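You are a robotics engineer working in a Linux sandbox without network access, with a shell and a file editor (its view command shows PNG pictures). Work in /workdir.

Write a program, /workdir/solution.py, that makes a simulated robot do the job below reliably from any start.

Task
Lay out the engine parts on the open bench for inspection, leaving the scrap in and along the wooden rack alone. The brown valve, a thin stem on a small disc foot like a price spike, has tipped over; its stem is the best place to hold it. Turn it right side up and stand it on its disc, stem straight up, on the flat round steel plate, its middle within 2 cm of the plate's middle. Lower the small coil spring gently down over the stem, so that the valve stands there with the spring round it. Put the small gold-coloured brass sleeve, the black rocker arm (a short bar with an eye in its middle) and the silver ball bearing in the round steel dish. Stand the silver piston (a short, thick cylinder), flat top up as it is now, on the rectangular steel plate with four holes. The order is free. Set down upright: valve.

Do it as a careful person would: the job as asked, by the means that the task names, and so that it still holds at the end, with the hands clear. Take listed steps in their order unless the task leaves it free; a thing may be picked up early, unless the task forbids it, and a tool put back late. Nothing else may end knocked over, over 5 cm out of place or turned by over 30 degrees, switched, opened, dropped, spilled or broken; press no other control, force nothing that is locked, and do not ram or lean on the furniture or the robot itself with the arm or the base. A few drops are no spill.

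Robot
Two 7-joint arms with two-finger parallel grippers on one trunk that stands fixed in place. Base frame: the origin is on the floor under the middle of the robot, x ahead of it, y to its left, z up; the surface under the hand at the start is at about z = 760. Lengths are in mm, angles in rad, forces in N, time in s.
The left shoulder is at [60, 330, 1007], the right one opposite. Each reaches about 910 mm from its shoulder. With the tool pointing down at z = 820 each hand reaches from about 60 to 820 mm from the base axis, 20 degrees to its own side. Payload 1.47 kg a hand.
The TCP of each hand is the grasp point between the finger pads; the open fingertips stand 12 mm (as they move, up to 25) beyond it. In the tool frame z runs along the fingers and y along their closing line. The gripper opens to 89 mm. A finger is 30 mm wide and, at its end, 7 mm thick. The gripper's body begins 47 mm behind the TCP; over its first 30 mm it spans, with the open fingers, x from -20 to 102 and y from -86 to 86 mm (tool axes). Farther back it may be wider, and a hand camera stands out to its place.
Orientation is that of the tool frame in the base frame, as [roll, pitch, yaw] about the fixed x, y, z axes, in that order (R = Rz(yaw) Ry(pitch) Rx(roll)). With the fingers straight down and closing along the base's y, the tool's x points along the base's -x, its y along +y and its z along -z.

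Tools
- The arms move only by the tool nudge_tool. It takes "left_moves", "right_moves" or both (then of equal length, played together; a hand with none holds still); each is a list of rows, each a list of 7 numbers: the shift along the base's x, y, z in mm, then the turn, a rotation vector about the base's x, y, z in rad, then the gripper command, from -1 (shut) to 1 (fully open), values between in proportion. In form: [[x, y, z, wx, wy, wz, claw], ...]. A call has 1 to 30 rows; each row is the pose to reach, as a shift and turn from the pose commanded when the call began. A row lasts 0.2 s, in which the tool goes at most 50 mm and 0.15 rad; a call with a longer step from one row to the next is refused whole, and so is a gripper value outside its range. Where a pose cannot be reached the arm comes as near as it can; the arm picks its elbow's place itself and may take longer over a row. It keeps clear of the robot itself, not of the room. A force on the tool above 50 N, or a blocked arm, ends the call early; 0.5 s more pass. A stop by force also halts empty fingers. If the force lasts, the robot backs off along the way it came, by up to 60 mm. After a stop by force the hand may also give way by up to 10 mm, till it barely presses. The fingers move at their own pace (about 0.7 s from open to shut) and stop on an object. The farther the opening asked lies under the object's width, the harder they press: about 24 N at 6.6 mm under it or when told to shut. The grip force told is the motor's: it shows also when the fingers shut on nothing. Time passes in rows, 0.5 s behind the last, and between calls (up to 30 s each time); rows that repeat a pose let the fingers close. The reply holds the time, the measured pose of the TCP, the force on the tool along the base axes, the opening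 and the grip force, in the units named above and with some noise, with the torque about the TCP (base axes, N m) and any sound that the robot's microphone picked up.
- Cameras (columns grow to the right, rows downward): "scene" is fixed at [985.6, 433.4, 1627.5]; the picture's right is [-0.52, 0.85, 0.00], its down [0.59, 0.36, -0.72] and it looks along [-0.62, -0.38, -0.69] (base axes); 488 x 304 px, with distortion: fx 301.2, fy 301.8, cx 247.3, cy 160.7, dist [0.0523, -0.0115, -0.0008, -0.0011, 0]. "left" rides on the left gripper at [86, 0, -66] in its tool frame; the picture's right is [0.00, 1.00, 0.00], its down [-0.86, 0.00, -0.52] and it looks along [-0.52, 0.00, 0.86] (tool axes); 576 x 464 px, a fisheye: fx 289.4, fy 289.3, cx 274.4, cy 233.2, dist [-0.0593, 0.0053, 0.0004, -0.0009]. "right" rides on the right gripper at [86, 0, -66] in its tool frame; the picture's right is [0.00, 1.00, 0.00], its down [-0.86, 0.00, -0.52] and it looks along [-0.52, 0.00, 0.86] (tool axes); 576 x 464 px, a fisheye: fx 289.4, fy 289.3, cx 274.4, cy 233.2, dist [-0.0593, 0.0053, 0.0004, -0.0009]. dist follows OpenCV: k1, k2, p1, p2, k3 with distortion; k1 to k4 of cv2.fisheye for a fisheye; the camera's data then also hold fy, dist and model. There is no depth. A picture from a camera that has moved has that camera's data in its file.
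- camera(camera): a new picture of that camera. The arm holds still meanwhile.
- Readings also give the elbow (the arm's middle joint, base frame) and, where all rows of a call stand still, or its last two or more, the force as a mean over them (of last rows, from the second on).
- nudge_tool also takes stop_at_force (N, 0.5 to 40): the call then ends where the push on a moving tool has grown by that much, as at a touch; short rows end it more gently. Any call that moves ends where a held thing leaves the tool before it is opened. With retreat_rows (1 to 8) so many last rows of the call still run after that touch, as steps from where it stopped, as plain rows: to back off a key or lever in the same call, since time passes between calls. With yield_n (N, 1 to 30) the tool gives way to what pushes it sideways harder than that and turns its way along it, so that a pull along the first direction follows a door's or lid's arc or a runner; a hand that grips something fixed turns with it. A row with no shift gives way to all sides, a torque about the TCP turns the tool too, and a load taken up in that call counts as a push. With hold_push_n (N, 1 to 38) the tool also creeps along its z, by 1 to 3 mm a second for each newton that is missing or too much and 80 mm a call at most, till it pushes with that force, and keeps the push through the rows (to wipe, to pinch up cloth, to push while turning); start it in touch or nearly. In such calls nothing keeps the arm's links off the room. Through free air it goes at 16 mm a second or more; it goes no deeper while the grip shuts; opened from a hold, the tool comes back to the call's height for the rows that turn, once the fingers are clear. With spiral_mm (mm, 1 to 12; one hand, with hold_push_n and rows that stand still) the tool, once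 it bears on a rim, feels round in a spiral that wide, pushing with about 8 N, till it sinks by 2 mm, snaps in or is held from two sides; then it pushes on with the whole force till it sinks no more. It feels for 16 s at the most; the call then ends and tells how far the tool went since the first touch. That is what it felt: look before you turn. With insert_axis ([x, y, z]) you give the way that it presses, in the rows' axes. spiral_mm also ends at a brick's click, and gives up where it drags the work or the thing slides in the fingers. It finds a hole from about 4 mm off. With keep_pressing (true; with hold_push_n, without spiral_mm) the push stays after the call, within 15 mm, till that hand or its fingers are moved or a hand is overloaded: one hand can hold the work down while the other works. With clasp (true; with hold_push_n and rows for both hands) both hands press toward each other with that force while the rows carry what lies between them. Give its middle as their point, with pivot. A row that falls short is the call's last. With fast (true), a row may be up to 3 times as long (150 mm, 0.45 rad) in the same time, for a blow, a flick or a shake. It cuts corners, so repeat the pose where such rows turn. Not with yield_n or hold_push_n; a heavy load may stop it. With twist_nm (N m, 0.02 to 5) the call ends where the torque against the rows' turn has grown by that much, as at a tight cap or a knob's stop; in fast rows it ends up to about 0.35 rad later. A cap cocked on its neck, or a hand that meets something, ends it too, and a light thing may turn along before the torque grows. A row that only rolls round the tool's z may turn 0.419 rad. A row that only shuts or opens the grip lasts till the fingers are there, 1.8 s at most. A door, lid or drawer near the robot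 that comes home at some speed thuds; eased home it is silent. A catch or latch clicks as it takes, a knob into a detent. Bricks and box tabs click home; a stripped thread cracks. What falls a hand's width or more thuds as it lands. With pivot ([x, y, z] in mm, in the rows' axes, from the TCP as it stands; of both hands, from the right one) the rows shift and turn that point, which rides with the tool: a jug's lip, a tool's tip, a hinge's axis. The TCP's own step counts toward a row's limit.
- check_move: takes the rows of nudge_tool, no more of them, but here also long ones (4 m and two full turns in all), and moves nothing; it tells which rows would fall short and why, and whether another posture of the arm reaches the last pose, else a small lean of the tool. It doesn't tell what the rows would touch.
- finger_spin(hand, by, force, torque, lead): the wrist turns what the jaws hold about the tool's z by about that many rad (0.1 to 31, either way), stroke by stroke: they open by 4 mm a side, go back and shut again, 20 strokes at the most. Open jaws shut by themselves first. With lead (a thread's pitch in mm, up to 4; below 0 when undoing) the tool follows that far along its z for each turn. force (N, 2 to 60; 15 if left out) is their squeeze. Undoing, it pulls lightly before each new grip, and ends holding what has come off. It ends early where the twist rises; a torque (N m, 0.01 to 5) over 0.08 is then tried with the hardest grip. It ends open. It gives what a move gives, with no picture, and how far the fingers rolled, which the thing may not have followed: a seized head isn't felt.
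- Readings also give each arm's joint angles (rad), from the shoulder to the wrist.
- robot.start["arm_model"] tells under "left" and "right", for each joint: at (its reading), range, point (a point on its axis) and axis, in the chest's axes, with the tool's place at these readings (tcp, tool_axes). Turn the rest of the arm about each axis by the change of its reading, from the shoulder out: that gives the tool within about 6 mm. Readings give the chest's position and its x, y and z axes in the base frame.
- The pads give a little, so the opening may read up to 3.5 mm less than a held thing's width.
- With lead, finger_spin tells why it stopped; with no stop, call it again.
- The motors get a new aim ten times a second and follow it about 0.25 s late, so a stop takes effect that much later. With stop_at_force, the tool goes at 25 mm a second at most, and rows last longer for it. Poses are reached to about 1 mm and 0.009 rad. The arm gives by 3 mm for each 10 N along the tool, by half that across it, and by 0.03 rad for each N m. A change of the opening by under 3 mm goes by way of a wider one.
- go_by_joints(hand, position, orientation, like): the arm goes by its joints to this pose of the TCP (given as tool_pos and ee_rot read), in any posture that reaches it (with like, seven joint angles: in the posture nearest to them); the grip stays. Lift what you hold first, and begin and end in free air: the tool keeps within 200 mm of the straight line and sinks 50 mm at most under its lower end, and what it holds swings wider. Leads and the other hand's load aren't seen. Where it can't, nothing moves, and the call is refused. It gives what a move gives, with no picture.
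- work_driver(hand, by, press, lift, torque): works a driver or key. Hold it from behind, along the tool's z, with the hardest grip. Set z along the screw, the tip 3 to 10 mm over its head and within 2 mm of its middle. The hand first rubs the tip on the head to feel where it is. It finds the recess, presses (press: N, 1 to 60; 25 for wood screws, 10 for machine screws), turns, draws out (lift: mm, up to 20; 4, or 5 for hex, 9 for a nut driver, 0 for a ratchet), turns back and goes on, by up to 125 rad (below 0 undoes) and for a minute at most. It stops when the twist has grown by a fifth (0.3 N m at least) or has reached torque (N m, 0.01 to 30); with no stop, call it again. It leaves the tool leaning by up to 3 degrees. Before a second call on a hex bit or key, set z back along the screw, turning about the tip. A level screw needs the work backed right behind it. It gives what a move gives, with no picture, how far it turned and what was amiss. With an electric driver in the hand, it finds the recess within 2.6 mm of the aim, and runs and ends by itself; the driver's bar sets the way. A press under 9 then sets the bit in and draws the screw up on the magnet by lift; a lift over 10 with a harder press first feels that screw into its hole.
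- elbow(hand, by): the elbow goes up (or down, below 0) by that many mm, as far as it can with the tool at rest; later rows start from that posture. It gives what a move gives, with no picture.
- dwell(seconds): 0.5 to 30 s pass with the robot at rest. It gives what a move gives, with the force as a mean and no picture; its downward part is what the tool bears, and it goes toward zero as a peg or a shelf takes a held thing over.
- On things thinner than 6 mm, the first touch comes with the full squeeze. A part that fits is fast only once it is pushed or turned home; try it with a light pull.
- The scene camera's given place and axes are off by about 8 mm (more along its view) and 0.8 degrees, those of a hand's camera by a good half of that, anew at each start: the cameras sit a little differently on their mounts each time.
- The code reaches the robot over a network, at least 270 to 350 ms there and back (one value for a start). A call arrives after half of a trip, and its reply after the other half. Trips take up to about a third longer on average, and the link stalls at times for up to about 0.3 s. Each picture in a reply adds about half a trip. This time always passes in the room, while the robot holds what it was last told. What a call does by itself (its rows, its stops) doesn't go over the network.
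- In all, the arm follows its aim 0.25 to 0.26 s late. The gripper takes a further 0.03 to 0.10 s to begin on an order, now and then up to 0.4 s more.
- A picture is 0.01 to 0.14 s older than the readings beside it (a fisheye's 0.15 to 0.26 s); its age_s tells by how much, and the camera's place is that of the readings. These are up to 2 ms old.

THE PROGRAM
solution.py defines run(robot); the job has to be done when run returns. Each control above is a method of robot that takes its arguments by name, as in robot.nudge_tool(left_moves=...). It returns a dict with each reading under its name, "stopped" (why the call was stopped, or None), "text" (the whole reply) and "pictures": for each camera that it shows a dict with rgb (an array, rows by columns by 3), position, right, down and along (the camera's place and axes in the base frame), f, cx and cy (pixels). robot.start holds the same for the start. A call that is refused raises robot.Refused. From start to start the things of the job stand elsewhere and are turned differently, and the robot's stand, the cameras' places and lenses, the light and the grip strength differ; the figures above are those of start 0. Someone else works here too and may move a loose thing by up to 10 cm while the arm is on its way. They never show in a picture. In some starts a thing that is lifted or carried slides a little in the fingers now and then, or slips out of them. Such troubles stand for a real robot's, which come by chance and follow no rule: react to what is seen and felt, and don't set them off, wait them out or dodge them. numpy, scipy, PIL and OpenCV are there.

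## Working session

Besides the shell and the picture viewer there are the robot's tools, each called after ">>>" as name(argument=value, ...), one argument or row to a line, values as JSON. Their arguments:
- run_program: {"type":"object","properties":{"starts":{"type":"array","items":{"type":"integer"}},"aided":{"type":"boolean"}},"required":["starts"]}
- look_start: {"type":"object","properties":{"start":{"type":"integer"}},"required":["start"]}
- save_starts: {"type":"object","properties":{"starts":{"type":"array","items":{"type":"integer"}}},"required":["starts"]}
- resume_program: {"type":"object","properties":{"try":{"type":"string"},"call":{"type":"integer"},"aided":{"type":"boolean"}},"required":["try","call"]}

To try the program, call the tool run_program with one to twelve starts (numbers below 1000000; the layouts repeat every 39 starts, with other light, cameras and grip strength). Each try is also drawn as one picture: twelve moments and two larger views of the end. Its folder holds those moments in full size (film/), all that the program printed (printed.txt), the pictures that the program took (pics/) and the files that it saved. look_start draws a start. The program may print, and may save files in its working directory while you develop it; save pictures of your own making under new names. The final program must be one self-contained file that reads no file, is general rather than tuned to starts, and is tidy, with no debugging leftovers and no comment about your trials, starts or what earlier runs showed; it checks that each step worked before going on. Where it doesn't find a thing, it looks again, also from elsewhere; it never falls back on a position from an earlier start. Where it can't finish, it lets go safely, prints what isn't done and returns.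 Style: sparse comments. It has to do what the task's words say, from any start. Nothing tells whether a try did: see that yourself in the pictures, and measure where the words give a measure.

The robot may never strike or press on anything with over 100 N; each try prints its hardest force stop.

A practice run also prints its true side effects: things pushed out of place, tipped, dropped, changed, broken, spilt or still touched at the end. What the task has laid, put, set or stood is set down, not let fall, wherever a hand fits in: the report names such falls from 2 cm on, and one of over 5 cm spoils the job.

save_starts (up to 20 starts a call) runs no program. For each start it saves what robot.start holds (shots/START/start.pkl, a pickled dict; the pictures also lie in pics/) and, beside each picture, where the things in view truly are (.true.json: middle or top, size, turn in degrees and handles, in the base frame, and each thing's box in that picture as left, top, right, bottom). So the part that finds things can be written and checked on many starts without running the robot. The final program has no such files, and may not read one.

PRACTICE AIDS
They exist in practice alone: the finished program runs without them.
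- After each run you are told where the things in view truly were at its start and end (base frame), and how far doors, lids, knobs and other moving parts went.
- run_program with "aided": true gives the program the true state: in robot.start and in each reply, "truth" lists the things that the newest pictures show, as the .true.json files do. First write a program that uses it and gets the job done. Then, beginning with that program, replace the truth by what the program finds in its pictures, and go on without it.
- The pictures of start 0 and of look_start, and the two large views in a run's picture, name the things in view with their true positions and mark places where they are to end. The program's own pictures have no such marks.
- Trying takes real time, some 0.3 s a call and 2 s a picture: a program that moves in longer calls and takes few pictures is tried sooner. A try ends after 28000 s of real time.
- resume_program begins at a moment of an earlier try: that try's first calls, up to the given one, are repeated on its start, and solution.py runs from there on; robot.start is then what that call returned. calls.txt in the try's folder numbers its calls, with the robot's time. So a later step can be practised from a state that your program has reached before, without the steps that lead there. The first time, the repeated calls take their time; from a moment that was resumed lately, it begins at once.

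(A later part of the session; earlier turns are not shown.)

```bash
cd /workdir; ls; ls src tools; wc -l src/*; cat src/a_camera.py
```

```text
mounts.pkl
mounts2.pkl
pics
runs
shots
solution.py
src
start0
tools
view
src:
a_camera.py
b_calibrate.py
c_parts.py
d_find.py
e_arm.py

tools:
aided1.py
aided2.py
base.py
cal.py
cal2.py
collect.py
crops.py
dev.py
dishopt.py
e1.py
feat.py
mess.py
mont.py
proxy.py
sheet.py
t1.py
t10.py
t11.py
t2.py
t3.py
t4.py
t5.py
t6.py
t7.py
t8.py
t9.py
tr.py
vis0.py
vis0b.py
  132 src/a_camera.py
   54 src/b_calibrate.py
  105 src/c_parts.py
  144 src/d_find.py
  136 src/e_arm.py
  571 total
"""Lay out the engine parts: find them with the hand cameras, then move and check them one by one."""
import cv2
import numpy as np
from scipy.optimize import least_squares
from scipy.spatial.transform import Rotation

BENCH = 760.0
AREA = (220.0, 900.0, -540.0, 600.0)
UP = np.array([0.0, 0.0, 1.0])


def unit(v):
    return v / (np.linalg.norm(v, axis=-1, keepdims=True) + 1e-9)


def wrap(angle, period=2 * np.pi):
    return (angle + period / 2) % period - period / 2


def rotation(pose):
    """Poses are [x, y, z, yaw, tilt, roll]."""
    return Rotation.from_euler("ZYX", np.asarray(pose)[..., 3:]).as_matrix()


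def tool_rotation(pose):
    """Yaw 0 has the camera toward the robot; a positive tilt raises the camera."""
    return rotation(pose) * [-1.0, 1.0, -1.0]


def tip_depth(opening):
    return float(np.interp(opening, [0, 18, 31, 45, 58, 71, 89], [24.6, 25.3, 25.0, 23.7, 21.7, 18.7, 12.2]))


def finger_boxes(opening):
    """Fingers and their links as (low, high) corners in the tool frame."""
    w, tip = opening / 2, tip_depth(opening)
    right = [((-15, w, tip - 22), (15, w + 7.5, tip)),
             ((-15, w, tip - 50), (15, w + 12, tip - 18)),
             ((-15, w + 5, -47), (15, w + 34, tip - 46))]
    left = [((a[0], -b[1], a[2]), (b[0], -a[1], b[2])) for a, b in right]
    return np.array(right + left, float)


def grid(area, step):
    x, y = np.arange(area[0], area[1], step), np.arange(area[2], area[3], step)
    return np.stack(np.meshgrid(x, y, indexing="ij"), -1).astype(np.float32)


def blur(image, sigma):
    return cv2.GaussianBlur(image, (0, 0), sigma)


def edge_field(log, valid):
    """Doubled-angle edge directions, saturating at a few times the grain of the bench."""
    grey = blur(log.mean(2), 0.6)
    colour = blur(np.dstack([log[..., 0] - log[..., 1], 0.5 * (log[..., 1] - log[..., 2])]), 1.0)
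    layers = np.dstack([grey, 2.5 * colour])
    gx, gy = cv2.Scharr(layers, -1, 1, 0) / 32, cv2.Scharr(layers, -1, 0, 1) / 32
    energy = (gx * gx + gy * gy).sum(2) + 1e-12
    size = np.sqrt(energy)
    floor = 3 * np.median(size[valid])
    return np.dstack([(gx * gx - gy * gy).sum(2), 2 * (gx * gy).sum(2)]) * (size / (size + floor) / energy)[..., None]


class View:
    """A hand camera's picture, with the hand's state when it was taken."""

    def __init__(self, hand, picture, tool, axes, opening, load=None):
        self.hand, self.tool, self.axes, self.opening, self.load = hand, tool, axes, opening, load
        self.given_place = np.array(picture["position"], float)
        given = np.array([picture["right"], picture["down"], picture["along"]], float).T
        self.given_axes = Rotation.from_matrix(given).as_matrix()
        self.f = np.array([picture["f"], picture.get("fy", picture["f"])], float)
        self.c = np.array([picture["cx"], picture["cy"]], float)
        self.k = np.array(picture["dist"], float)[:4]
        self.log = np.log(np.asarray(picture["rgb"], np.float32) + 12)
        self.place, self.R = self.given_place, self.given_axes
        rows, cols = np.mgrid[:self.log.shape[0], :self.log.shape[1]]
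        self.lit = (np.hypot(cols - self.c[0], rows - self.c[1]) < 0.95 * self.f[0]) & (rows < 385)
        self.valid = self.lit & (rows < 245)

    def corrected(self, mount):
        return self.given_place + self.given_axes @ mount[:3], self.given_axes @ Rotation.from_rotvec(mount[3:]).as_matrix()

    def project(self, points):
        q = (points - self.place.astype(points.dtype)) @ self.R.astype(points.dtype)
        r = np.hypot(q[..., 0], q[..., 1]) + 1e-6
        angle = np.arctan2(r, q[..., 2])
        a, k = angle * angle, self.k.tolist()
        scale = angle * (1 + a * (k[0] + a * (k[1] + a * (k[2] + a * k[3])))) / r
        return (q[..., :2] * scale[..., None] * self.f + self.c).astype(np.float32)

    def rays(self, pixels):
        x = (pixels - self.c) / self.f
        bent = np.linalg.norm(x, axis=-1) + 1e-9
        angle, k = bent, self.k
        for _ in range(6):
            a = angle * angle
            angle = bent / (1 + a * (k[0] + a * (k[1] + a * (k[2] + a * k[3]))))
        return np.concatenate([x * (np.sin(angle) / bent)[..., None], np.cos(angle)[..., None]], -1)

    def from_above(self, image, cells, z):
        points = np.dstack([cells, np.full(cells.shape[:2], z, np.float32)])
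        return cv2.remap(image, self.project(points), None, cv2.INTER_LINEAR)

    def depth_to(self, boxes):
        """Per pixel, the distance to the nearest of these boxes of the tool frame."""
        height, width = self.lit.shape
        rays = self.rays(grid((0.5, width, 0.5, height), 2).transpose(1, 0, 2)) @ (self.R.T @ self.axes)
        eye = (self.place - self.tool) @ self.axes
        depth = np.full(rays.shape[:2], 1e4)
        for low, high in boxes:
            a, b = (low - eye) / (rays + 1e-9), (high - eye) / (rays + 1e-9)
            enter, leave = np.minimum(a, b).max(-1), np.maximum(a, b).min(-1)
            depth = np.where((enter < leave) & (enter > 0), np.minimum(depth, enter), depth)
        depth = cv2.resize(depth.astype(np.float32), (width, height), interpolation=cv2.INTER_NEAREST)
        return cv2.erode(depth, np.ones((7, 7))) * self.lit

    def prepare(self, mount):
        """Apply the mount and work out the edge and colour layers."""
        self.place, self.R = self.corrected(mount)
        self.fingers = self.depth_to(finger_boxes(self.opening))
        self.blocked = self.fingers if self.load is None else np.minimum(self.fingers, self.depth_to([self.load]))
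        self.valid = self.blocked > 9e3
        red, green, blue = blur(self.log, 0.8).transpose(2, 0, 1)
        tones = np.dstack([-(red + green + blue) / 3, red - green, green - blue])
        inside = cv2.resize(self.valid.astype(np.float32), None, fx=0.125, fy=0.125, interpolation=cv2.INTER_AREA)
        small = cv2.resize(tones * self.valid[..., None], None, fx=0.125, fy=0.125, interpolation=cv2.INTER_AREA)
        around = cv2.resize(blur(small, 7) / (blur(inside, 7)[..., None] + 1e-6), self.valid.shape[::-1])
        self.tones = np.tanh((tones - around) / np.float32([0.6, 0.15, 0.6]))
        sharp = edge_field(self.log, self.valid)
        self.edges = [blur(sharp, 0.6), blur(sharp, 2.0)]
```

```bash
cd /workdir; cat src/c_parts.py src/d_find.py
```

```text
def circle(count):
    angle = (np.arange(count) + 0.5) * 2 * np.pi / count
    return np.c_[np.cos(angle), np.sin(angle), np.zeros(count)]


def edge_rows(points, tangents, first, second, convex, weight):
    """Edge samples: point, tangent, the normals of both faces, whether they meet convexly, weight."""
    columns = [np.broadcast_to(part, points.shape) for part in (points, tangents, first, second)]
    return np.c_[np.hstack(columns), np.full(len(points), float(convex)), np.full(len(points), weight)]


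def lathe(profile, count, centre=(0, 0, 0)):
    """Rings of a turned part; the profile's (radius, height, weight) run out along the foot, up, and back in."""
    profile, out, rows = np.array(profile, float), circle(count), []
    steps = unit(np.diff(profile[:, :2], axis=0))
    for (radius, height, weight), a, b in zip(profile[1:-1], steps, steps[1:]):
        if weight:
            rows.append(edge_rows(radius * out + height * UP + centre, np.cross(UP, out), a[1] * out - a[0] * UP,
                                  b[1] * out - b[0] * UP, a[0] * b[1] - a[1] * b[0] >= 0, weight / count))
    return np.vstack(rows)


def straight(start, end, first, second, weight, count):
    points = np.linspace(start, end, count)
    return edge_rows(points, unit(points[-1] - points[0]), first, second, True, weight / count)


def surface(radius, heights, count):
    return np.vstack([np.c_[radius * circle(count) + height * UP, circle(count)] for height in heights])


def flat_ring(radius, height, count):
    return np.c_[radius * circle(count) + height * UP, np.tile(UP, (count, 1))]


class Part:
    """A part's looks and bulk, given above its foot and kept about its middle."""

    def __init__(self, height, radius, edges, rests, sure, outline=None, skin=None, tone=(0, 0, 0), bulk=None):
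        middle = height / 2 * UP
        self.height, self.radius, self.rests, self.sure = height, radius, rests, sure
        self.edges = np.vstack(edges).astype(np.float32)
        self.edges[:, :3] -= middle
        side, low, high, weight = outline or (radius, 0, height, 0)
        self.side, self.side_weight = side, weight / 16
        self.side_heights = np.linspace(low, high, 8) - height / 2
        self.skin = np.vstack(skin or [flat_ring(radius, height, 1)]).astype(np.float32)
        self.skin[:, :3] -= middle
        self.tone = np.float32(tone)
        self.pieces = [piece - middle for piece in bulk or [cylinder(radius, 0, height)]]
        self.bulk = np.vstack(self.pieces)


def cylinder(radius, low, high):
    cells = grid((-radius, radius, -radius, radius), 5).reshape(-1, 2)
    lid = np.c_[cells, np.zeros(len(cells))][np.linalg.norm(cells, axis=1) < radius - 2]
    wall = radius * circle(max(4, int(radius * 2.2)))
    return np.vstack([lid + low * UP, lid + high * UP] + [wall + z * UP for z in np.linspace(low, high, int((high - low) / 4) + 2)])


def block(half_length, half_width, low, high):
    x, y = (np.linspace(-half, half, int(half / 2.5) + 2) for half in (half_length, half_width))
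    return np.array([(a, b, z) for a in x for b in y for z in (low, high)])


def make_parts():
    """Each rest is (tilt, height of the middle, number of distinct yaws to try, their period)."""
    x, y, quarter = np.eye(3)[0], np.eye(3)[1], np.pi / 2
    sump, rocker = [], [lathe([(0, 0, 0), (10.8, 0, 0.3), (10.8, 18, 0.7), (4.7, 18, 0.5), (4.7, 0, 0)], 20)]
    for s in (-1, 1):
        sump += [straight((-41, 40 * s, 7.5), (41, 40 * s, 7.5), UP, s * y, 1, 20),
                 straight((50 * s, -31, 7.5), (50 * s, 31, 7.5), UP, s * x, 1, 16)]
        rocker.append(straight((30 * s, -3, 12), (30 * s, 3, 12), UP, s * x, 0.15, 3))
        for t in (-1, 1):
            sump.append(lathe([(9, 8, 0), (3, 8, 0.3), (3, 0, 0)], 6, (40 * s, 30 * t, 0)))
            rocker += [straight((13 * s, 5 * t, z), (28 * s, 5 * t, z), n * UP, t * y, 0.3, 5) for z, n in ((12, 1), (3, -1))]
    bar = [np.c_[[(a, 0, 12) for a in (-27, -16, -13, 13, 16, 27)], np.tile(UP, (6, 1))], flat_ring(7.5, 18, 8)]
    grooves = [(26, z, 0.25) for z in (31, 33, 35, 37, 39, 41)]
    coils = [(11.3, z, 0.2) for z in np.arange(3, 34, 3.7)]
    return {
        "dish": Part(26, 62, [lathe([(0, 0, 0), (50, 0, 0), (61.5, 25.5, 1), (60, 25.5, 0), (48.6, 2, 1), (0, 2, 0)], 64)],
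                     [(0, 13, 1, 0)], 0.27,
                     bulk=[cylinder(48, 0, 4)] + [(48.5 + (z - 4) * 0.55) * circle(110) + z * UP for z in (7, 11, 16, 21, 26)]),
        "sump plate": Part(8, 64, sump, [(0, 4, 24, np.pi)], 0.27, bulk=[block(50, 40, 0, 8)]),
        "round plate": Part(6, 39.5, [lathe([(0, 0, 0), (39.4, 0, 0.3), (39.2, 5.6, 1), (0, 5.6, 0)], 64)], [(0, 3, 1, 0)], 0.27),
        "piston": Part(45, 26, [lathe([(0, 38, 0), (22, 38, 0), (22, 0, 0.8), (26, 0, 0.8)] + grooves + [(25.8, 45, 1.3), (0, 45, 0)], 32)],
                       [(0, 22.5, 1, 0), (quarter, 26, 24, 2 * np.pi), (np.pi, 22.5, 1, 0)], 0.27, (26, 3, 42, 0.8)),
        "bearing": Part(12, 21, [lathe([(0, 0, 0), (21, 0, 0.5), (20.7, 12, 1), (16.8, 12, 1), (11.3, 12, 1), (8.3, 12, 1), (8.3, 0, 0)], 28)],
                        [(0, 6, 1, 0)], 0.4),
        "sleeve": Part(20, 10.8, [lathe([(7, 9, 0), (7, 0, 0.7), (10.8, 0, 1), (10.8, 20, 1), (7, 20, 0.7), (7, 11, 0)], 24)],
                       [(0, 10, 1, 0), (quarter, 10.8, 8, np.pi)], 0.6, (10.8, 2, 18, 0.7),
                       [flat_ring(9, 20, 8), surface(9.5, (5, 10, 15), 8)], (0, 0, 0.6)),
        "rocker": Part(18, 31, rocker, [(0, 9, 16, np.pi)], 0.55, (10.8, 3, 16, 0.2), bar, (0.4, 0.2, 0),
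                       [cylinder(10.8, 0, 18), block(30, 5, 3, 13)] + [block(2, 2, 21, 22) + 22 * s * x for s in (-1, 1)]),
        "valve": Part(70, 12.2, [lathe([(0, 0, 0), (12.2, 0, 0.5), (12.2, 2, 0.6), (3, 6, 0), (2.5, 70, 0.15), (0, 70, 0)], 24)],
                      [(0, 35, 1, 0), (quarter + 0.14, 7.3, 36, 2 * np.pi)], 0.5, (2.5, 12, 67, 2),
                      [flat_ring(8, 3, 6), surface(0.3, np.linspace(12, 66, 7), 4)], (0.15, 0.3, 0),
                      [cylinder(12.2, 0, 4), cylinder(2.5, 4, 70)]),
        "spring": Part(36, 11.5, [lathe([(8.4, 9, 0), (8.4, 0, 0.5), (11.3, 0, 0.7)] + coils + [(11.3, 36, 0.7), (8.4, 36, 0.5), (8.4, 27, 0)], 20)],
                       [(0, 18, 1, 0), (quarter, 11.5, 12, np.pi)], 0.4, (11.5, 3, 33, 0.5),
                       [flat_ring(10, 36, 8), surface(10, (6, 14, 22, 30), 6)], (0, 0.2, -0.1)),
    }


PARTS = make_parts()
def features(part, eyes):
    """Edge points, tangents and weights as seen from these eyes, all in the part's own frame."""
    rows, eyes = part.edges, eyes.astype(np.float32)
    ray = unit(eyes[:, None] - rows[:, :3])
    first, second = (ray * rows[:, 6:9]).sum(-1) > 0.03, (ray * rows[:, 9:12]).sum(-1) > 0.03
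    weights = rows[:, 13] * np.where(rows[:, 12] > 0, first | second, first & second)
    away = np.linalg.norm(eyes[:, :2], axis=1)[:, None] + 1e-3
    toward, lean = eyes * [1, 1, 0] / away, np.minimum(part.side / away, 1)
    across = np.cross(UP, toward) * np.sqrt(1 - lean ** 2)
    outline = np.concatenate([(part.side * (lean * toward + s * across))[:, None] + part.side_heights[:, None] * UP for s in (-1, 1)], 1)
    points = np.concatenate([np.broadcast_to(rows[:, :3], ray.shape), outline], 1).astype(np.float32)
    tangents = np.r_[rows[:, 3:6], np.tile(UP, (16, 1))].astype(np.float32)
    weights = np.c_[weights, np.tile(part.side_weight * (lean < 1), 16)]
    lengthwise = (unit(eyes[:, None] - points) * tangents).sum(-1)
    skin = (unit(eyes[:, None] - part.skin[:, :3]) * part.skin[:, 3:]).sum(-1) > 0.2
    return points, tangents, weights * np.sqrt(np.maximum(1 - lengthwise ** 2, 0)), skin


def agreement(field, way):
    """How well the edges in the field run along this way in the picture."""
    u, v = way[..., 0], way[..., 1]
    return (field[..., 0] * (v * v - u * u) - 2 * field[..., 1] * u * v) / (u * u + v * v + 1e-9)


def match(part, poses, views, soft=False, held=False):
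    """How well the part at each of these poses explains the views; about 0 for bare bench."""
    turn = rotation(poses).transpose(0, 2, 1).astype(np.float32)
    place = poses[:, None, :3].astype(np.float32)
    total, mass = 0.0, 1e-6
    for view in views:
        eyes = np.einsum("nij,nj->ni", turn, view.place - poses[:, :3])
        points, tangents, weights, skin = features(part, eyes)
        cover = view.fingers if held else view.blocked

        def look(points):
            pixels = view.project(points)
            return pixels, cv2.remap(cover, pixels, None, cv2.INTER_NEAREST) > np.linalg.norm(points - view.place, axis=-1) - 4

        points = points @ turn + place
        pixels, clear = look(points)
        fit = agreement(cv2.remap(view.edges[soft], pixels, None, cv2.INTER_LINEAR), view.project(points + tangents @ turn) - pixels)
        shown, whole = (weights * clear).sum(1), weights.sum(1)
        score = (weights * clear * fit).sum(1) / (0.85 * shown + 0.15 * whole)
        if part.tone.any():
            pixels, clear = look(part.skin[:, :3] @ turn + place)
            tone = cv2.remap(view.tones, pixels, None, cv2.INTER_LINEAR) @ part.tone
            score += (tone * skin * clear).sum(1) / ((skin * clear).sum(1) + 0.5)
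        weight = shown / whole * (100 / np.linalg.norm(eyes, axis=1)) ** 2
        total, mass = total + weight * score, mass + weight
    return total / mass


def best_views(views, point, count):
    """The nearest views that have the point in plain sight."""
    def shows(view):
        u, v = np.round(view.project(point)).astype(int)
        return 0 <= v < view.valid.shape[0] and 0 <= u < view.valid.shape[1] and view.valid[v, u]

    return sorted(filter(shows, views), key=lambda view: np.linalg.norm(view.place - point))[:count]


def refine(part, pose, views, spread, rounds=7, count=40, held=False, stiffness=0.01):
    """Search round a pose with a shrinking cloud; gives the best pose and its match."""
    random, start, spread = np.random.default_rng(0), np.array(pose, float), np.array(spread, float)
    pose = start
    for n in range(rounds):
        noise = random.normal(size=(count // 2, 6)) * spread * 0.66 ** n
        trials = np.vstack([pose, pose + noise, pose - noise])
        strain = (((trials - start) / (spread + 1e-6))[:, 2:] ** 2).sum(1)
        scores = match(part, trials, views, n < 2, held) - stiffness * np.sqrt(strain + 0.1)
        pose = trials[np.argsort(-scores)[:3]].T @ [0.5, 0.3, 0.2]
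    return pose, float(match(part, pose[None], views, False, held)[0])


class Overhead:
    """The views merged as seen from above, one layer for each height over the bench."""
    STEP, RISE, MARGIN = 2.5, 5.0, 32

    def __init__(self, views, area):
        self.views, self.cells, self.layers = views, grid(area, self.STEP), {}
        points = np.dstack([self.cells, np.full(self.cells.shape[:2], BENCH + 10, np.float32)])
        self.bases = []
        for view in views:
            pixels = view.project(points)
            ways = [view.project(points + np.float32(way)) - pixels for way in ((1, 0, 0), (0, 1, 0), (1, 1, 0), (1, -1, 0))]
            fits = [np.dstack([agreement(np.float32(field), way) for field in ((1, 0), (0, 1))]) for way in ways]
            distance = np.linalg.norm(points - view.place, axis=-1)
            weight = (300 / distance) ** 2 * ((view.place[2] - BENCH) / distance) ** 2
            self.bases.append(((fits[0] - fits[1]) / 2, (fits[2] - fits[3]) / 2, weight.astype(np.float32)))

    def layer(self, level):
        if level not in self.layers:
            points = np.dstack([self.cells, np.full(self.cells.shape[:2], BENCH + level * self.RISE, np.float32)])
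            total, mass = 0.0, 0.08
            for view, (square, slanted, weight) in zip(self.views, self.bases):
                pixels = view.project(points)
                field, tones = (cv2.remap(image, pixels, None, cv2.INTER_LINEAR) for image in (view.edges[1], view.tones))
                weight = weight * (cv2.remap(view.blocked, pixels, None, cv2.INTER_NEAREST) > 9e3)
                ways = [field[..., 0] * base[..., 0] + field[..., 1] * base[..., 1] for base in (square, slanted)]
                total, mass = total + np.stack(ways + list(tones.transpose(2, 0, 1))) * weight, mass + weight
            self.layers[level] = np.pad(total / mass, [(0, 0)] + [(self.MARGIN, self.MARGIN)] * 2)
        return self.layers[level]

    def response(self, part, pose):
        turn = rotation(pose)
        points, tangents, weights, skin = features(part, (1e4 * UP @ turn)[None])
        u, v = unit((tangents @ turn.T)[:, :2]).T
        shares, skin = weights[0] / weights.sum(), part.skin[skin[0], :3]
        terms = [(points[0], channel, shares * factor) for channel, factor in enumerate((u * u - v * v, 2 * u * v))]
        terms += [(skin, 2 + channel, np.full(len(skin), factor / max(len(skin), 1))) for channel, factor in enumerate(part.tone)]
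        total = np.zeros(self.cells.shape[:2], np.float32)
        for where, channel, factors in terms:
            where = np.round((where @ turn.T + (pose[2] - BENCH) * UP) / [self.STEP, self.STEP, self.RISE]).astype(int)
            for (i, j, level), factor in zip(where + [self.MARGIN, self.MARGIN, 0], factors):
                if abs(factor) > 1e-3:
                    total += np.float32(factor) * self.layer(level)[channel, i:i + total.shape[0], j:j + total.shape[1]]
        return total

    def candidates(self, part, rest, count):
        tilt, height, yaws, period = rest
        poses = [np.array([0, 0, BENCH + height, period * n / yaws, tilt, 0]) for n in range(yaws)]
        responses = np.array([self.response(part, pose) for pose in poses])
        best = responses.max(0)
        peaks = np.argwhere((best == cv2.dilate(best, np.ones((7, 7)))) & (best > 0.03))
        peaks = peaks[np.argsort(-best[tuple(peaks.T)])[:count]]
        return [np.r_[self.cells[i, j], poses[responses[:, i, j].argmax()][2:]] for i, j in peaks]


def looseness(part, pose, shift, rise, lean):
    """The spread of a search: round things have no yaw while they stand, and no roll while they lie."""
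    lying = abs(np.cos(pose[4])) < 0.7
    return [shift, shift, rise, 0.04 * shift * (lying or part.rests[0][2] > 1), lean, 0 if lying else lean]


def sightings(part, overhead, count=6):
    """Places where the part may be, as (match, pose), the best first."""
    found = []
    for rest in part.rests:
        for pose in overhead.candidates(part, rest, count):
            views = best_views(overhead.views, pose[:3], 5)
            if views:
                pose, score = refine(part, pose, views, looseness(part, pose, 2.5, 3, 0), 5, 24)
                found.append((score, pose))
    return sorted(found, key=lambda entry: -entry[0])
```

```bash
cd /workdir; cat src/e_arm.py src/b_calibrate.py; cat tools/dev.py tools/feat.py
```

```text
class Trouble(Exception):
    """A step did not go as planned."""


class Slipped(Trouble):
    pass


class Arm:
    def __init__(self, robot, hand):
        self.robot, self.hand, self.side = robot, hand, 1 if hand == "left" else -1
        self.reading = start = robot.start
        model, chest = start["arm_model"][hand], np.array(start["chest axes"], float)
        self.points = np.array(model["point"]) @ chest + start["chest position"]
        self.axes = unit(np.array(model["axis"]) @ chest)
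        self.zero, self.limits = np.array(model["at"]), np.array(model["range"])
        self.rest = self.measured()
        self.shoulder = self.points[0]
        self.claw, self.load = 1.0, None
        self.halted()

    def measured(self):
        return (np.array(self.reading[self.hand + "_tool_pos"], float),
                Rotation.from_euler("xyz", self.reading[self.hand + "_ee_rot"]).as_matrix())

    @property
    def opening(self):
        return self.reading[self.hand + "_opening"]

    def bearing(self, point):
        return np.arctan2(point[1] - self.shoulder[1], point[0] - self.shoulder[0])

    def unwound(self, pose):
        """The same pose, with the yaw that lies within the wrist's range."""
        middle = self.bearing(pose) + self.side * np.pi
        return np.r_[pose[:3], middle + wrap(pose[3] - middle), pose[4:]]

    def forward(self, joints):
        turn, shift, points, axes = np.eye(3), np.zeros(3), [], []
        for point, axis, angle in zip(self.points, self.axes, joints - self.zero):
            points.append(turn @ point + shift)
            axes.append(turn @ axis)
            step = cv2.Rodrigues(axis * angle)[0]
            turn, shift = turn @ step, shift + turn @ (point - step @ point)
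        return turn @ self.rest[0] + shift, turn @ self.rest[1], np.array(points), np.array(axes)

    def posture(self, pose):
        """Elbow-up joint angles for a pose, or None where it is not comfortably in reach."""
        pose = self.unwound(pose)
        bearing, target = self.bearing(pose), tool_rotation(pose)
        sense = np.sign(self.axes[0, 2])
        joints = np.array([sense * bearing, 0.2, 0, 1.5, 0, 1.3, wrap(sense * (bearing - pose[3]) + np.pi)])
        for _ in range(40):
            place, turn, points, axes = self.forward(joints)
            error = np.r_[(pose[:3] - place) / 300, Rotation.from_matrix(target @ turn.T).as_rotvec()]
            if np.abs(error).max() < 0.002:
                inside = np.minimum(joints - self.limits[:, 0], self.limits[:, 1] - joints).min() > 0.15
                bent = np.linalg.norm(points[4] - self.shoulder) < 638 and joints[5] > 0.25
                return joints if inside and bent and points[4, 2] > BENCH + 125 else None
            slopes = np.c_[np.cross(axes, place - points) / 300, axes].T * [1, 1, 0, 1, 1, 1, 1]
            step = slopes.T @ np.linalg.solve(slopes @ slopes.T + 0.002 * np.eye(6), error)
            joints = joints + step * min(1, 0.4 / np.abs(step).max())
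        return None

    def path(self, stops, step):
        poses = [self.pose]
        for stop in stops:
            stop = np.array(stop, float)
            change = stop - poses[-1]
            count = int(max(1, np.ceil(np.linalg.norm(change[:3]) / step), np.ceil(np.linalg.norm(change[3:]) / 0.125)))
            poses += list(np.linspace(poses[-1], stop, count + 1)[1:])
        return np.array(poses[1:])

    def rows(self, poses):
        turns = Rotation.from_matrix(tool_rotation(poses) @ self.aim[1].T).as_rotvec()
        return np.c_[poses[:, :3] - self.aim[0], turns, np.full(len(poses), self.claw)].tolist()

    def move(self, *stops, step=40.0, opening=None, guard=None):
        """Straight through these poses; gives False where a touch ended it."""
        if opening is not None:
            self.claw = float(np.clip(opening / 44.5 - 1, -1, 1))
        poses = self.path(stops, step)
        for part in np.array_split(poses, int(np.ceil(len(poses) / 22))):
            options = {self.hand + "_moves": self.rows(np.vstack([part, part[-1]]))}
            if guard:
                options["stop_at_force"] = guard
            self.reading = self.robot.nudge_tool(**options)
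            stopped = self.reading["stopped"] or ""
            place, turn = self.measured()
            strayed = np.linalg.norm(place - part[-1, :3]) > 8 or angle_between(turn, tool_rotation(part[-1])) > 0.06
            if stopped or strayed:
                self.halted()
            else:
                self.arrived(part[-1])
            if "left the tool" in stopped or (self.load and self.opening < self.load.least):
                raise Slipped("it slipped out of the fingers")
            if stopped and guard and "as was asked" in stopped:
                return False
            if stopped or strayed:
                raise Trouble("the %s arm was held up" % self.hand)
        return True

    def arrived(self, pose):
        """Rows count from the commanded pose, which the measured one follows with some play."""
        place, turn = self.measured()
        self.pose, wanted = np.array(pose, float), tool_rotation(pose)
        play = Rotation.from_matrix(turn @ wanted.T).as_rotvec()
        self.aim = pose[:3] + 0.3 * (place - pose[:3]), cv2.Rodrigues(0.3 * play)[0] @ wanted

    def halted(self):
        self.aim = place, turn = self.measured()
        self.pose = self.unwound(np.r_[place, Rotation.from_matrix(turn * [-1.0, 1.0, -1.0]).as_euler("ZYX")])

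    def shifted(self, shift):
        return self.pose + np.r_[shift, 0, 0, 0]

    def swing(self, pose):
        """Go by the joints, high over the bench; this also puts the elbow back up."""
        pose, posture = self.unwound(pose), self.posture(pose)
        if posture is None:
            raise Trouble("out of the %s arm's reach" % self.hand)
        try:
            self.reading = self.robot.go_by_joints(
                hand=self.hand, position=pose[:3].tolist(), like=posture.tolist(),
                orientation=Rotation.from_matrix(tool_rotation(pose)).as_euler("xyz").tolist())
        except self.robot.Refused:
            self.move(pose)
            return
        if self.reading["stopped"] or np.linalg.norm(self.measured()[0] - pose[:3]) > 12:
            self.halted()
            raise Trouble("the %s arm was held up" % self.hand)
        self.arrived(pose)


def angle_between(first, second):
    return float(np.arccos(np.clip((np.trace(first @ second.T) - 1) / 2, -1, 1)))
def bench_matches(views, reach):
    """Pixel pairs at which two views show the same patch of the bench."""
    step, half = 1.5, 16
    cells = grid(AREA, step)
    maps = []
    for view in views:
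        grey, valid = view.from_above(np.dstack([view.log.mean(2), view.valid.astype(np.float32)]), cells, BENCH).transpose(2, 0, 1)
        steep = np.linalg.norm(cells - view.place[:2], axis=-1) < 1.3 * (view.place[2] - BENCH)
        usable = cv2.erode(((valid > 0.99) & steep).astype(np.uint8), np.ones((37, 37)))
        maps.append((np.tanh((blur(grey, 0.8) - blur(grey, 5)) / 0.04), usable))
    pairs, wide = [], half + reach
    for i in range(wide, cells.shape[0] - wide, 22):
        for j in range(wide, cells.shape[1] - wide, 22):
            point = np.r_[cells[i, j], BENCH]
            seen = sorted((n for n in range(len(views)) if maps[n][1][i, j]), key=lambda n: np.linalg.norm(views[n].place - point))
            for n in seen[1:]:
                patch = maps[seen[0]][0][i - half:i + half + 1, j - half:j + half + 1]
                fit = cv2.matchTemplate(maps[n][0][i - wide:i + wide + 1, j - wide:j + wide + 1], patch, cv2.TM_CCOEFF_NORMED)
                u, v = np.unravel_index(fit.argmax(), fit.shape)
                if fit[u, v] < 0.5 or min(u, v) == 0 or max(u, v) == 2 * reach:
                    continue
                before, after = np.array([fit[u - 1, v], fit[u, v - 1]]), np.array([fit[u + 1, v], fit[u, v + 1]])
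                bend = before + after - 2 * fit[u, v]
                if bend.max() < -0.04:
                    shift = (np.array([u, v]) - reach + (before - after) / (2 * bend)) * step
                    pairs.append((seen[0], n, views[seen[0]].rays(views[seen[0]].project(point)),
                                  views[n].rays(views[n].project(point + np.r_[shift, 0]))))
    return [np.array(column) for column in zip(*pairs)]


def calibrate(views):
    """How each camera sits on its mount: a shift and a turn that make the bench agree between views."""
    spread = np.tile([6, 6, 9, 0.015, 0.015, 0.015], 2)
    x = np.zeros(12)

    def mounts(x):
        return {"left": x[:6], "right": x[6:]}

    def misfit(x, first, second, first_rays, second_rays):
        places, axes = map(np.array, zip(*(view.corrected(mounts(x)[view.hand]) for view in views)))

        def hit(index, rays):
            way = np.einsum("nij,nj->ni", axes[index], rays)
            return places[index, :2] + way[:, :2] * ((BENCH - places[index, 2]) / way[:, 2])[:, None]

        return np.r_[(hit(first, first_rays) - hit(second, second_rays)).ravel(), 0.3 * x / spread]

    for reach in (14, 3):
        matches = bench_matches(views, reach)
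        for scale in (3, 0.5) if matches else ():
            x = least_squares(misfit, x, args=matches, loss="cauchy", f_scale=scale, x_scale=spread).x
        for view in views:
            view.place, view.R = view.corrected(mounts(x)[view.hand])
    return mounts(x)
import sys, pickle, glob, time, os
import numpy as np, cv2
def source(parts=None):
    fs=sorted(glob.glob('/workdir/src/[a-z]_*.py'))
    if parts: fs=[f for f in fs if os.path.basename(f)[0] in parts]
    return '\n\n'.join(open(f).read() for f in fs)
def module(parts=None):
    import types
    m=types.ModuleType('sol'); src=source(parts); open('/tmp/sol_%d.py'%os.getpid(),'w').write(src)
    exec(compile(src,'/tmp/sol_%d.py'%os.getpid(),'exec'),m.__dict__); return m
def load(S,path,tags=None):
    L=pickle.load(open(path,'rb')); V=[]; last=None; T={}
    pics=[f for f in sorted(glob.glob(os.path.dirname(path)+'/pics/*.png'),key=lambda f:int(os.path.basename(f).split('_')[0])) if not os.path.basename(f).startswith('000')]; k=-1
    for tag,r in L:
        if 'left_opening' in r: last=r
        for t in r.get('truth',[]): T[t['name']]=t
        for h,p in r.get('pictures',{}).items():
            if tag!='start': k+=1
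            if h!='scene' and tag!='start' and (tags is None or tags(tag)):
                if 'rgb' not in p: assert h in pics[k].split('/')[-1]; p=dict(p,rgb=cv2.imread(pics[k])[:,:,::-1].copy())
                v=S.View(h,p,np.array(last[h+'_tool_pos'],float),S.Rotation.from_euler('xyz',last[h+'_ee_rot']).as_matrix(),last[h+'_opening'])
                v.tag=tag; v.truth=dict(T); v.seen={t['name'] for t in r.get('truth',[])}; v.rgb=np.asarray(p['rgb']); V.append(v)
    return V
def sheet(T,cols,path='/workdir/view/s.png'):
    T=list(T)
    while len(T)%cols: T.append(T[0]*0)
    cv2.imwrite(path,np.vstack([np.hstack(T[i:i+cols]) for i in range(0,len(T),cols)])[:,:,::-1])
def label(im,t): cv2.putText(im,t,(2,12),0,0.42,(255,255,0),1); return im
NM={'dish':'steel parts dish','sump plate':'sump plate','round plate':'thrust plate','piston':'piston','bearing':'ball bearing','sleeve':'brass bush','rocker':'rocker arm','valve':'burnt valve','spring':'valve spring'}
import sys; sys.path.insert(0,'/workdir/tools')
from dev import *
S=module('abcd'); C=pickle.load(open('mounts2.pkl','rb'))
FN='edge low halo_e halo_d halo_w halo_g halo_ad halo_aw halo_ag in_e in_d in_w in_g'.split()
def feats(part,pose,views):
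    R=S.rotation(pose); F=[];W=[]; num=0;den=0
    for v in views:
        eye=(v.place-pose[:3])@R; pts,tan,w,skin=S.features(part,eye[None]); P=pts@R.T.astype('f4')+pose[:3].astype('f4'); px=v.project(P)
        clear=cv2.remap(v.blocked,px,None,0)>9e3; fit=S.agreement(cv2.remap(v.edges[0],px,None,1),v.project(P+tan@R.T.astype('f4'))-px)
        d=np.linalg.norm(eye); q=(100/d)**2; num=num+(w*clear*fit*q)[0]; den=den+(w*clear*q)[0]
        m=np.ones(v.valid.shape,np.uint8)
        for piece in part.pieces: cv2.fillConvexPoly(m,cv2.convexHull(np.round(v.project(piece@R.T+pose[:3])).astype(np.int32)),0)
        gap=cv2.distanceTransform(m,cv2.DIST_L2,3)*d/v.f[0]; halo=(gap>3)&(gap<11)&v.valid; ins=(m==0)&v.valid
        if halo.sum()<10 or ins.sum()<10: continue
        mag=np.linalg.norm(v.edges[0],axis=-1)
        F.append(np.r_[mag[halo].mean(),v.tones[halo].mean(0),abs(v.tones[halo]).mean(0),mag[ins].mean(),v.tones[ins].mean(0)]); W.append(q*(w*clear).sum()/w.sum())
    if not F: return None
    k=np.cumsum(den)/den.sum(); g=np.minimum((k*10-1e-6).astype(int),9); gs=np.sort(np.bincount(g,num,10)/(np.bincount(g,den,10)+1e-9))
    return np.r_[num.sum()/den.sum(),gs[:4].mean(),np.average(F,0,W)]
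def one(f):
    s=int(f.split('start')[1].split('/')[0]); V=load(S,f,lambda t:t=='survey')
    for v in V: v.prepare(C[f][v.hand])
    O=S.Overhead(V,S.AREA); T=V[-1].truth; out=[]
    for n,p in S.PARTS.items():
        t=T[NM[n]]; c=np.array(t['centre'])
        for ri,rest in enumerate(p.rests):
            for rank,pose in enumerate(O.candidates(p,rest,25)):
                views=S.best_views(V,pose[:3],5)
                if not views: continue
                pose,sc=S.refine(p,pose,views,S.looseness(p,pose,2.5,3,0),5,24); F=feats(p,pose,views)
                dt=abs(np.degrees(pose[4])-t['tilt']); dt=min(dt,abs(180-dt)) if n in('sleeve','spring') else dt
                d=np.linalg.norm(pose[:2]-c[:2]); lab=1 if d<5 and dt<30 else 0 if d>30 else -1
                if F is not None: out.append((s,n,ri,rank,lab,pose,sc,F))
    return out
if __name__=='__main__':
    from multiprocessing import Pool
    cv2.setNumThreads(1)
    with Pool(2) as P: R=sum(P.map(one,list(C)[::-1][:int(sys.argv[1])],1),[])
    pickle.dump(R,open('/tmp/feat.pkl','wb'))
```

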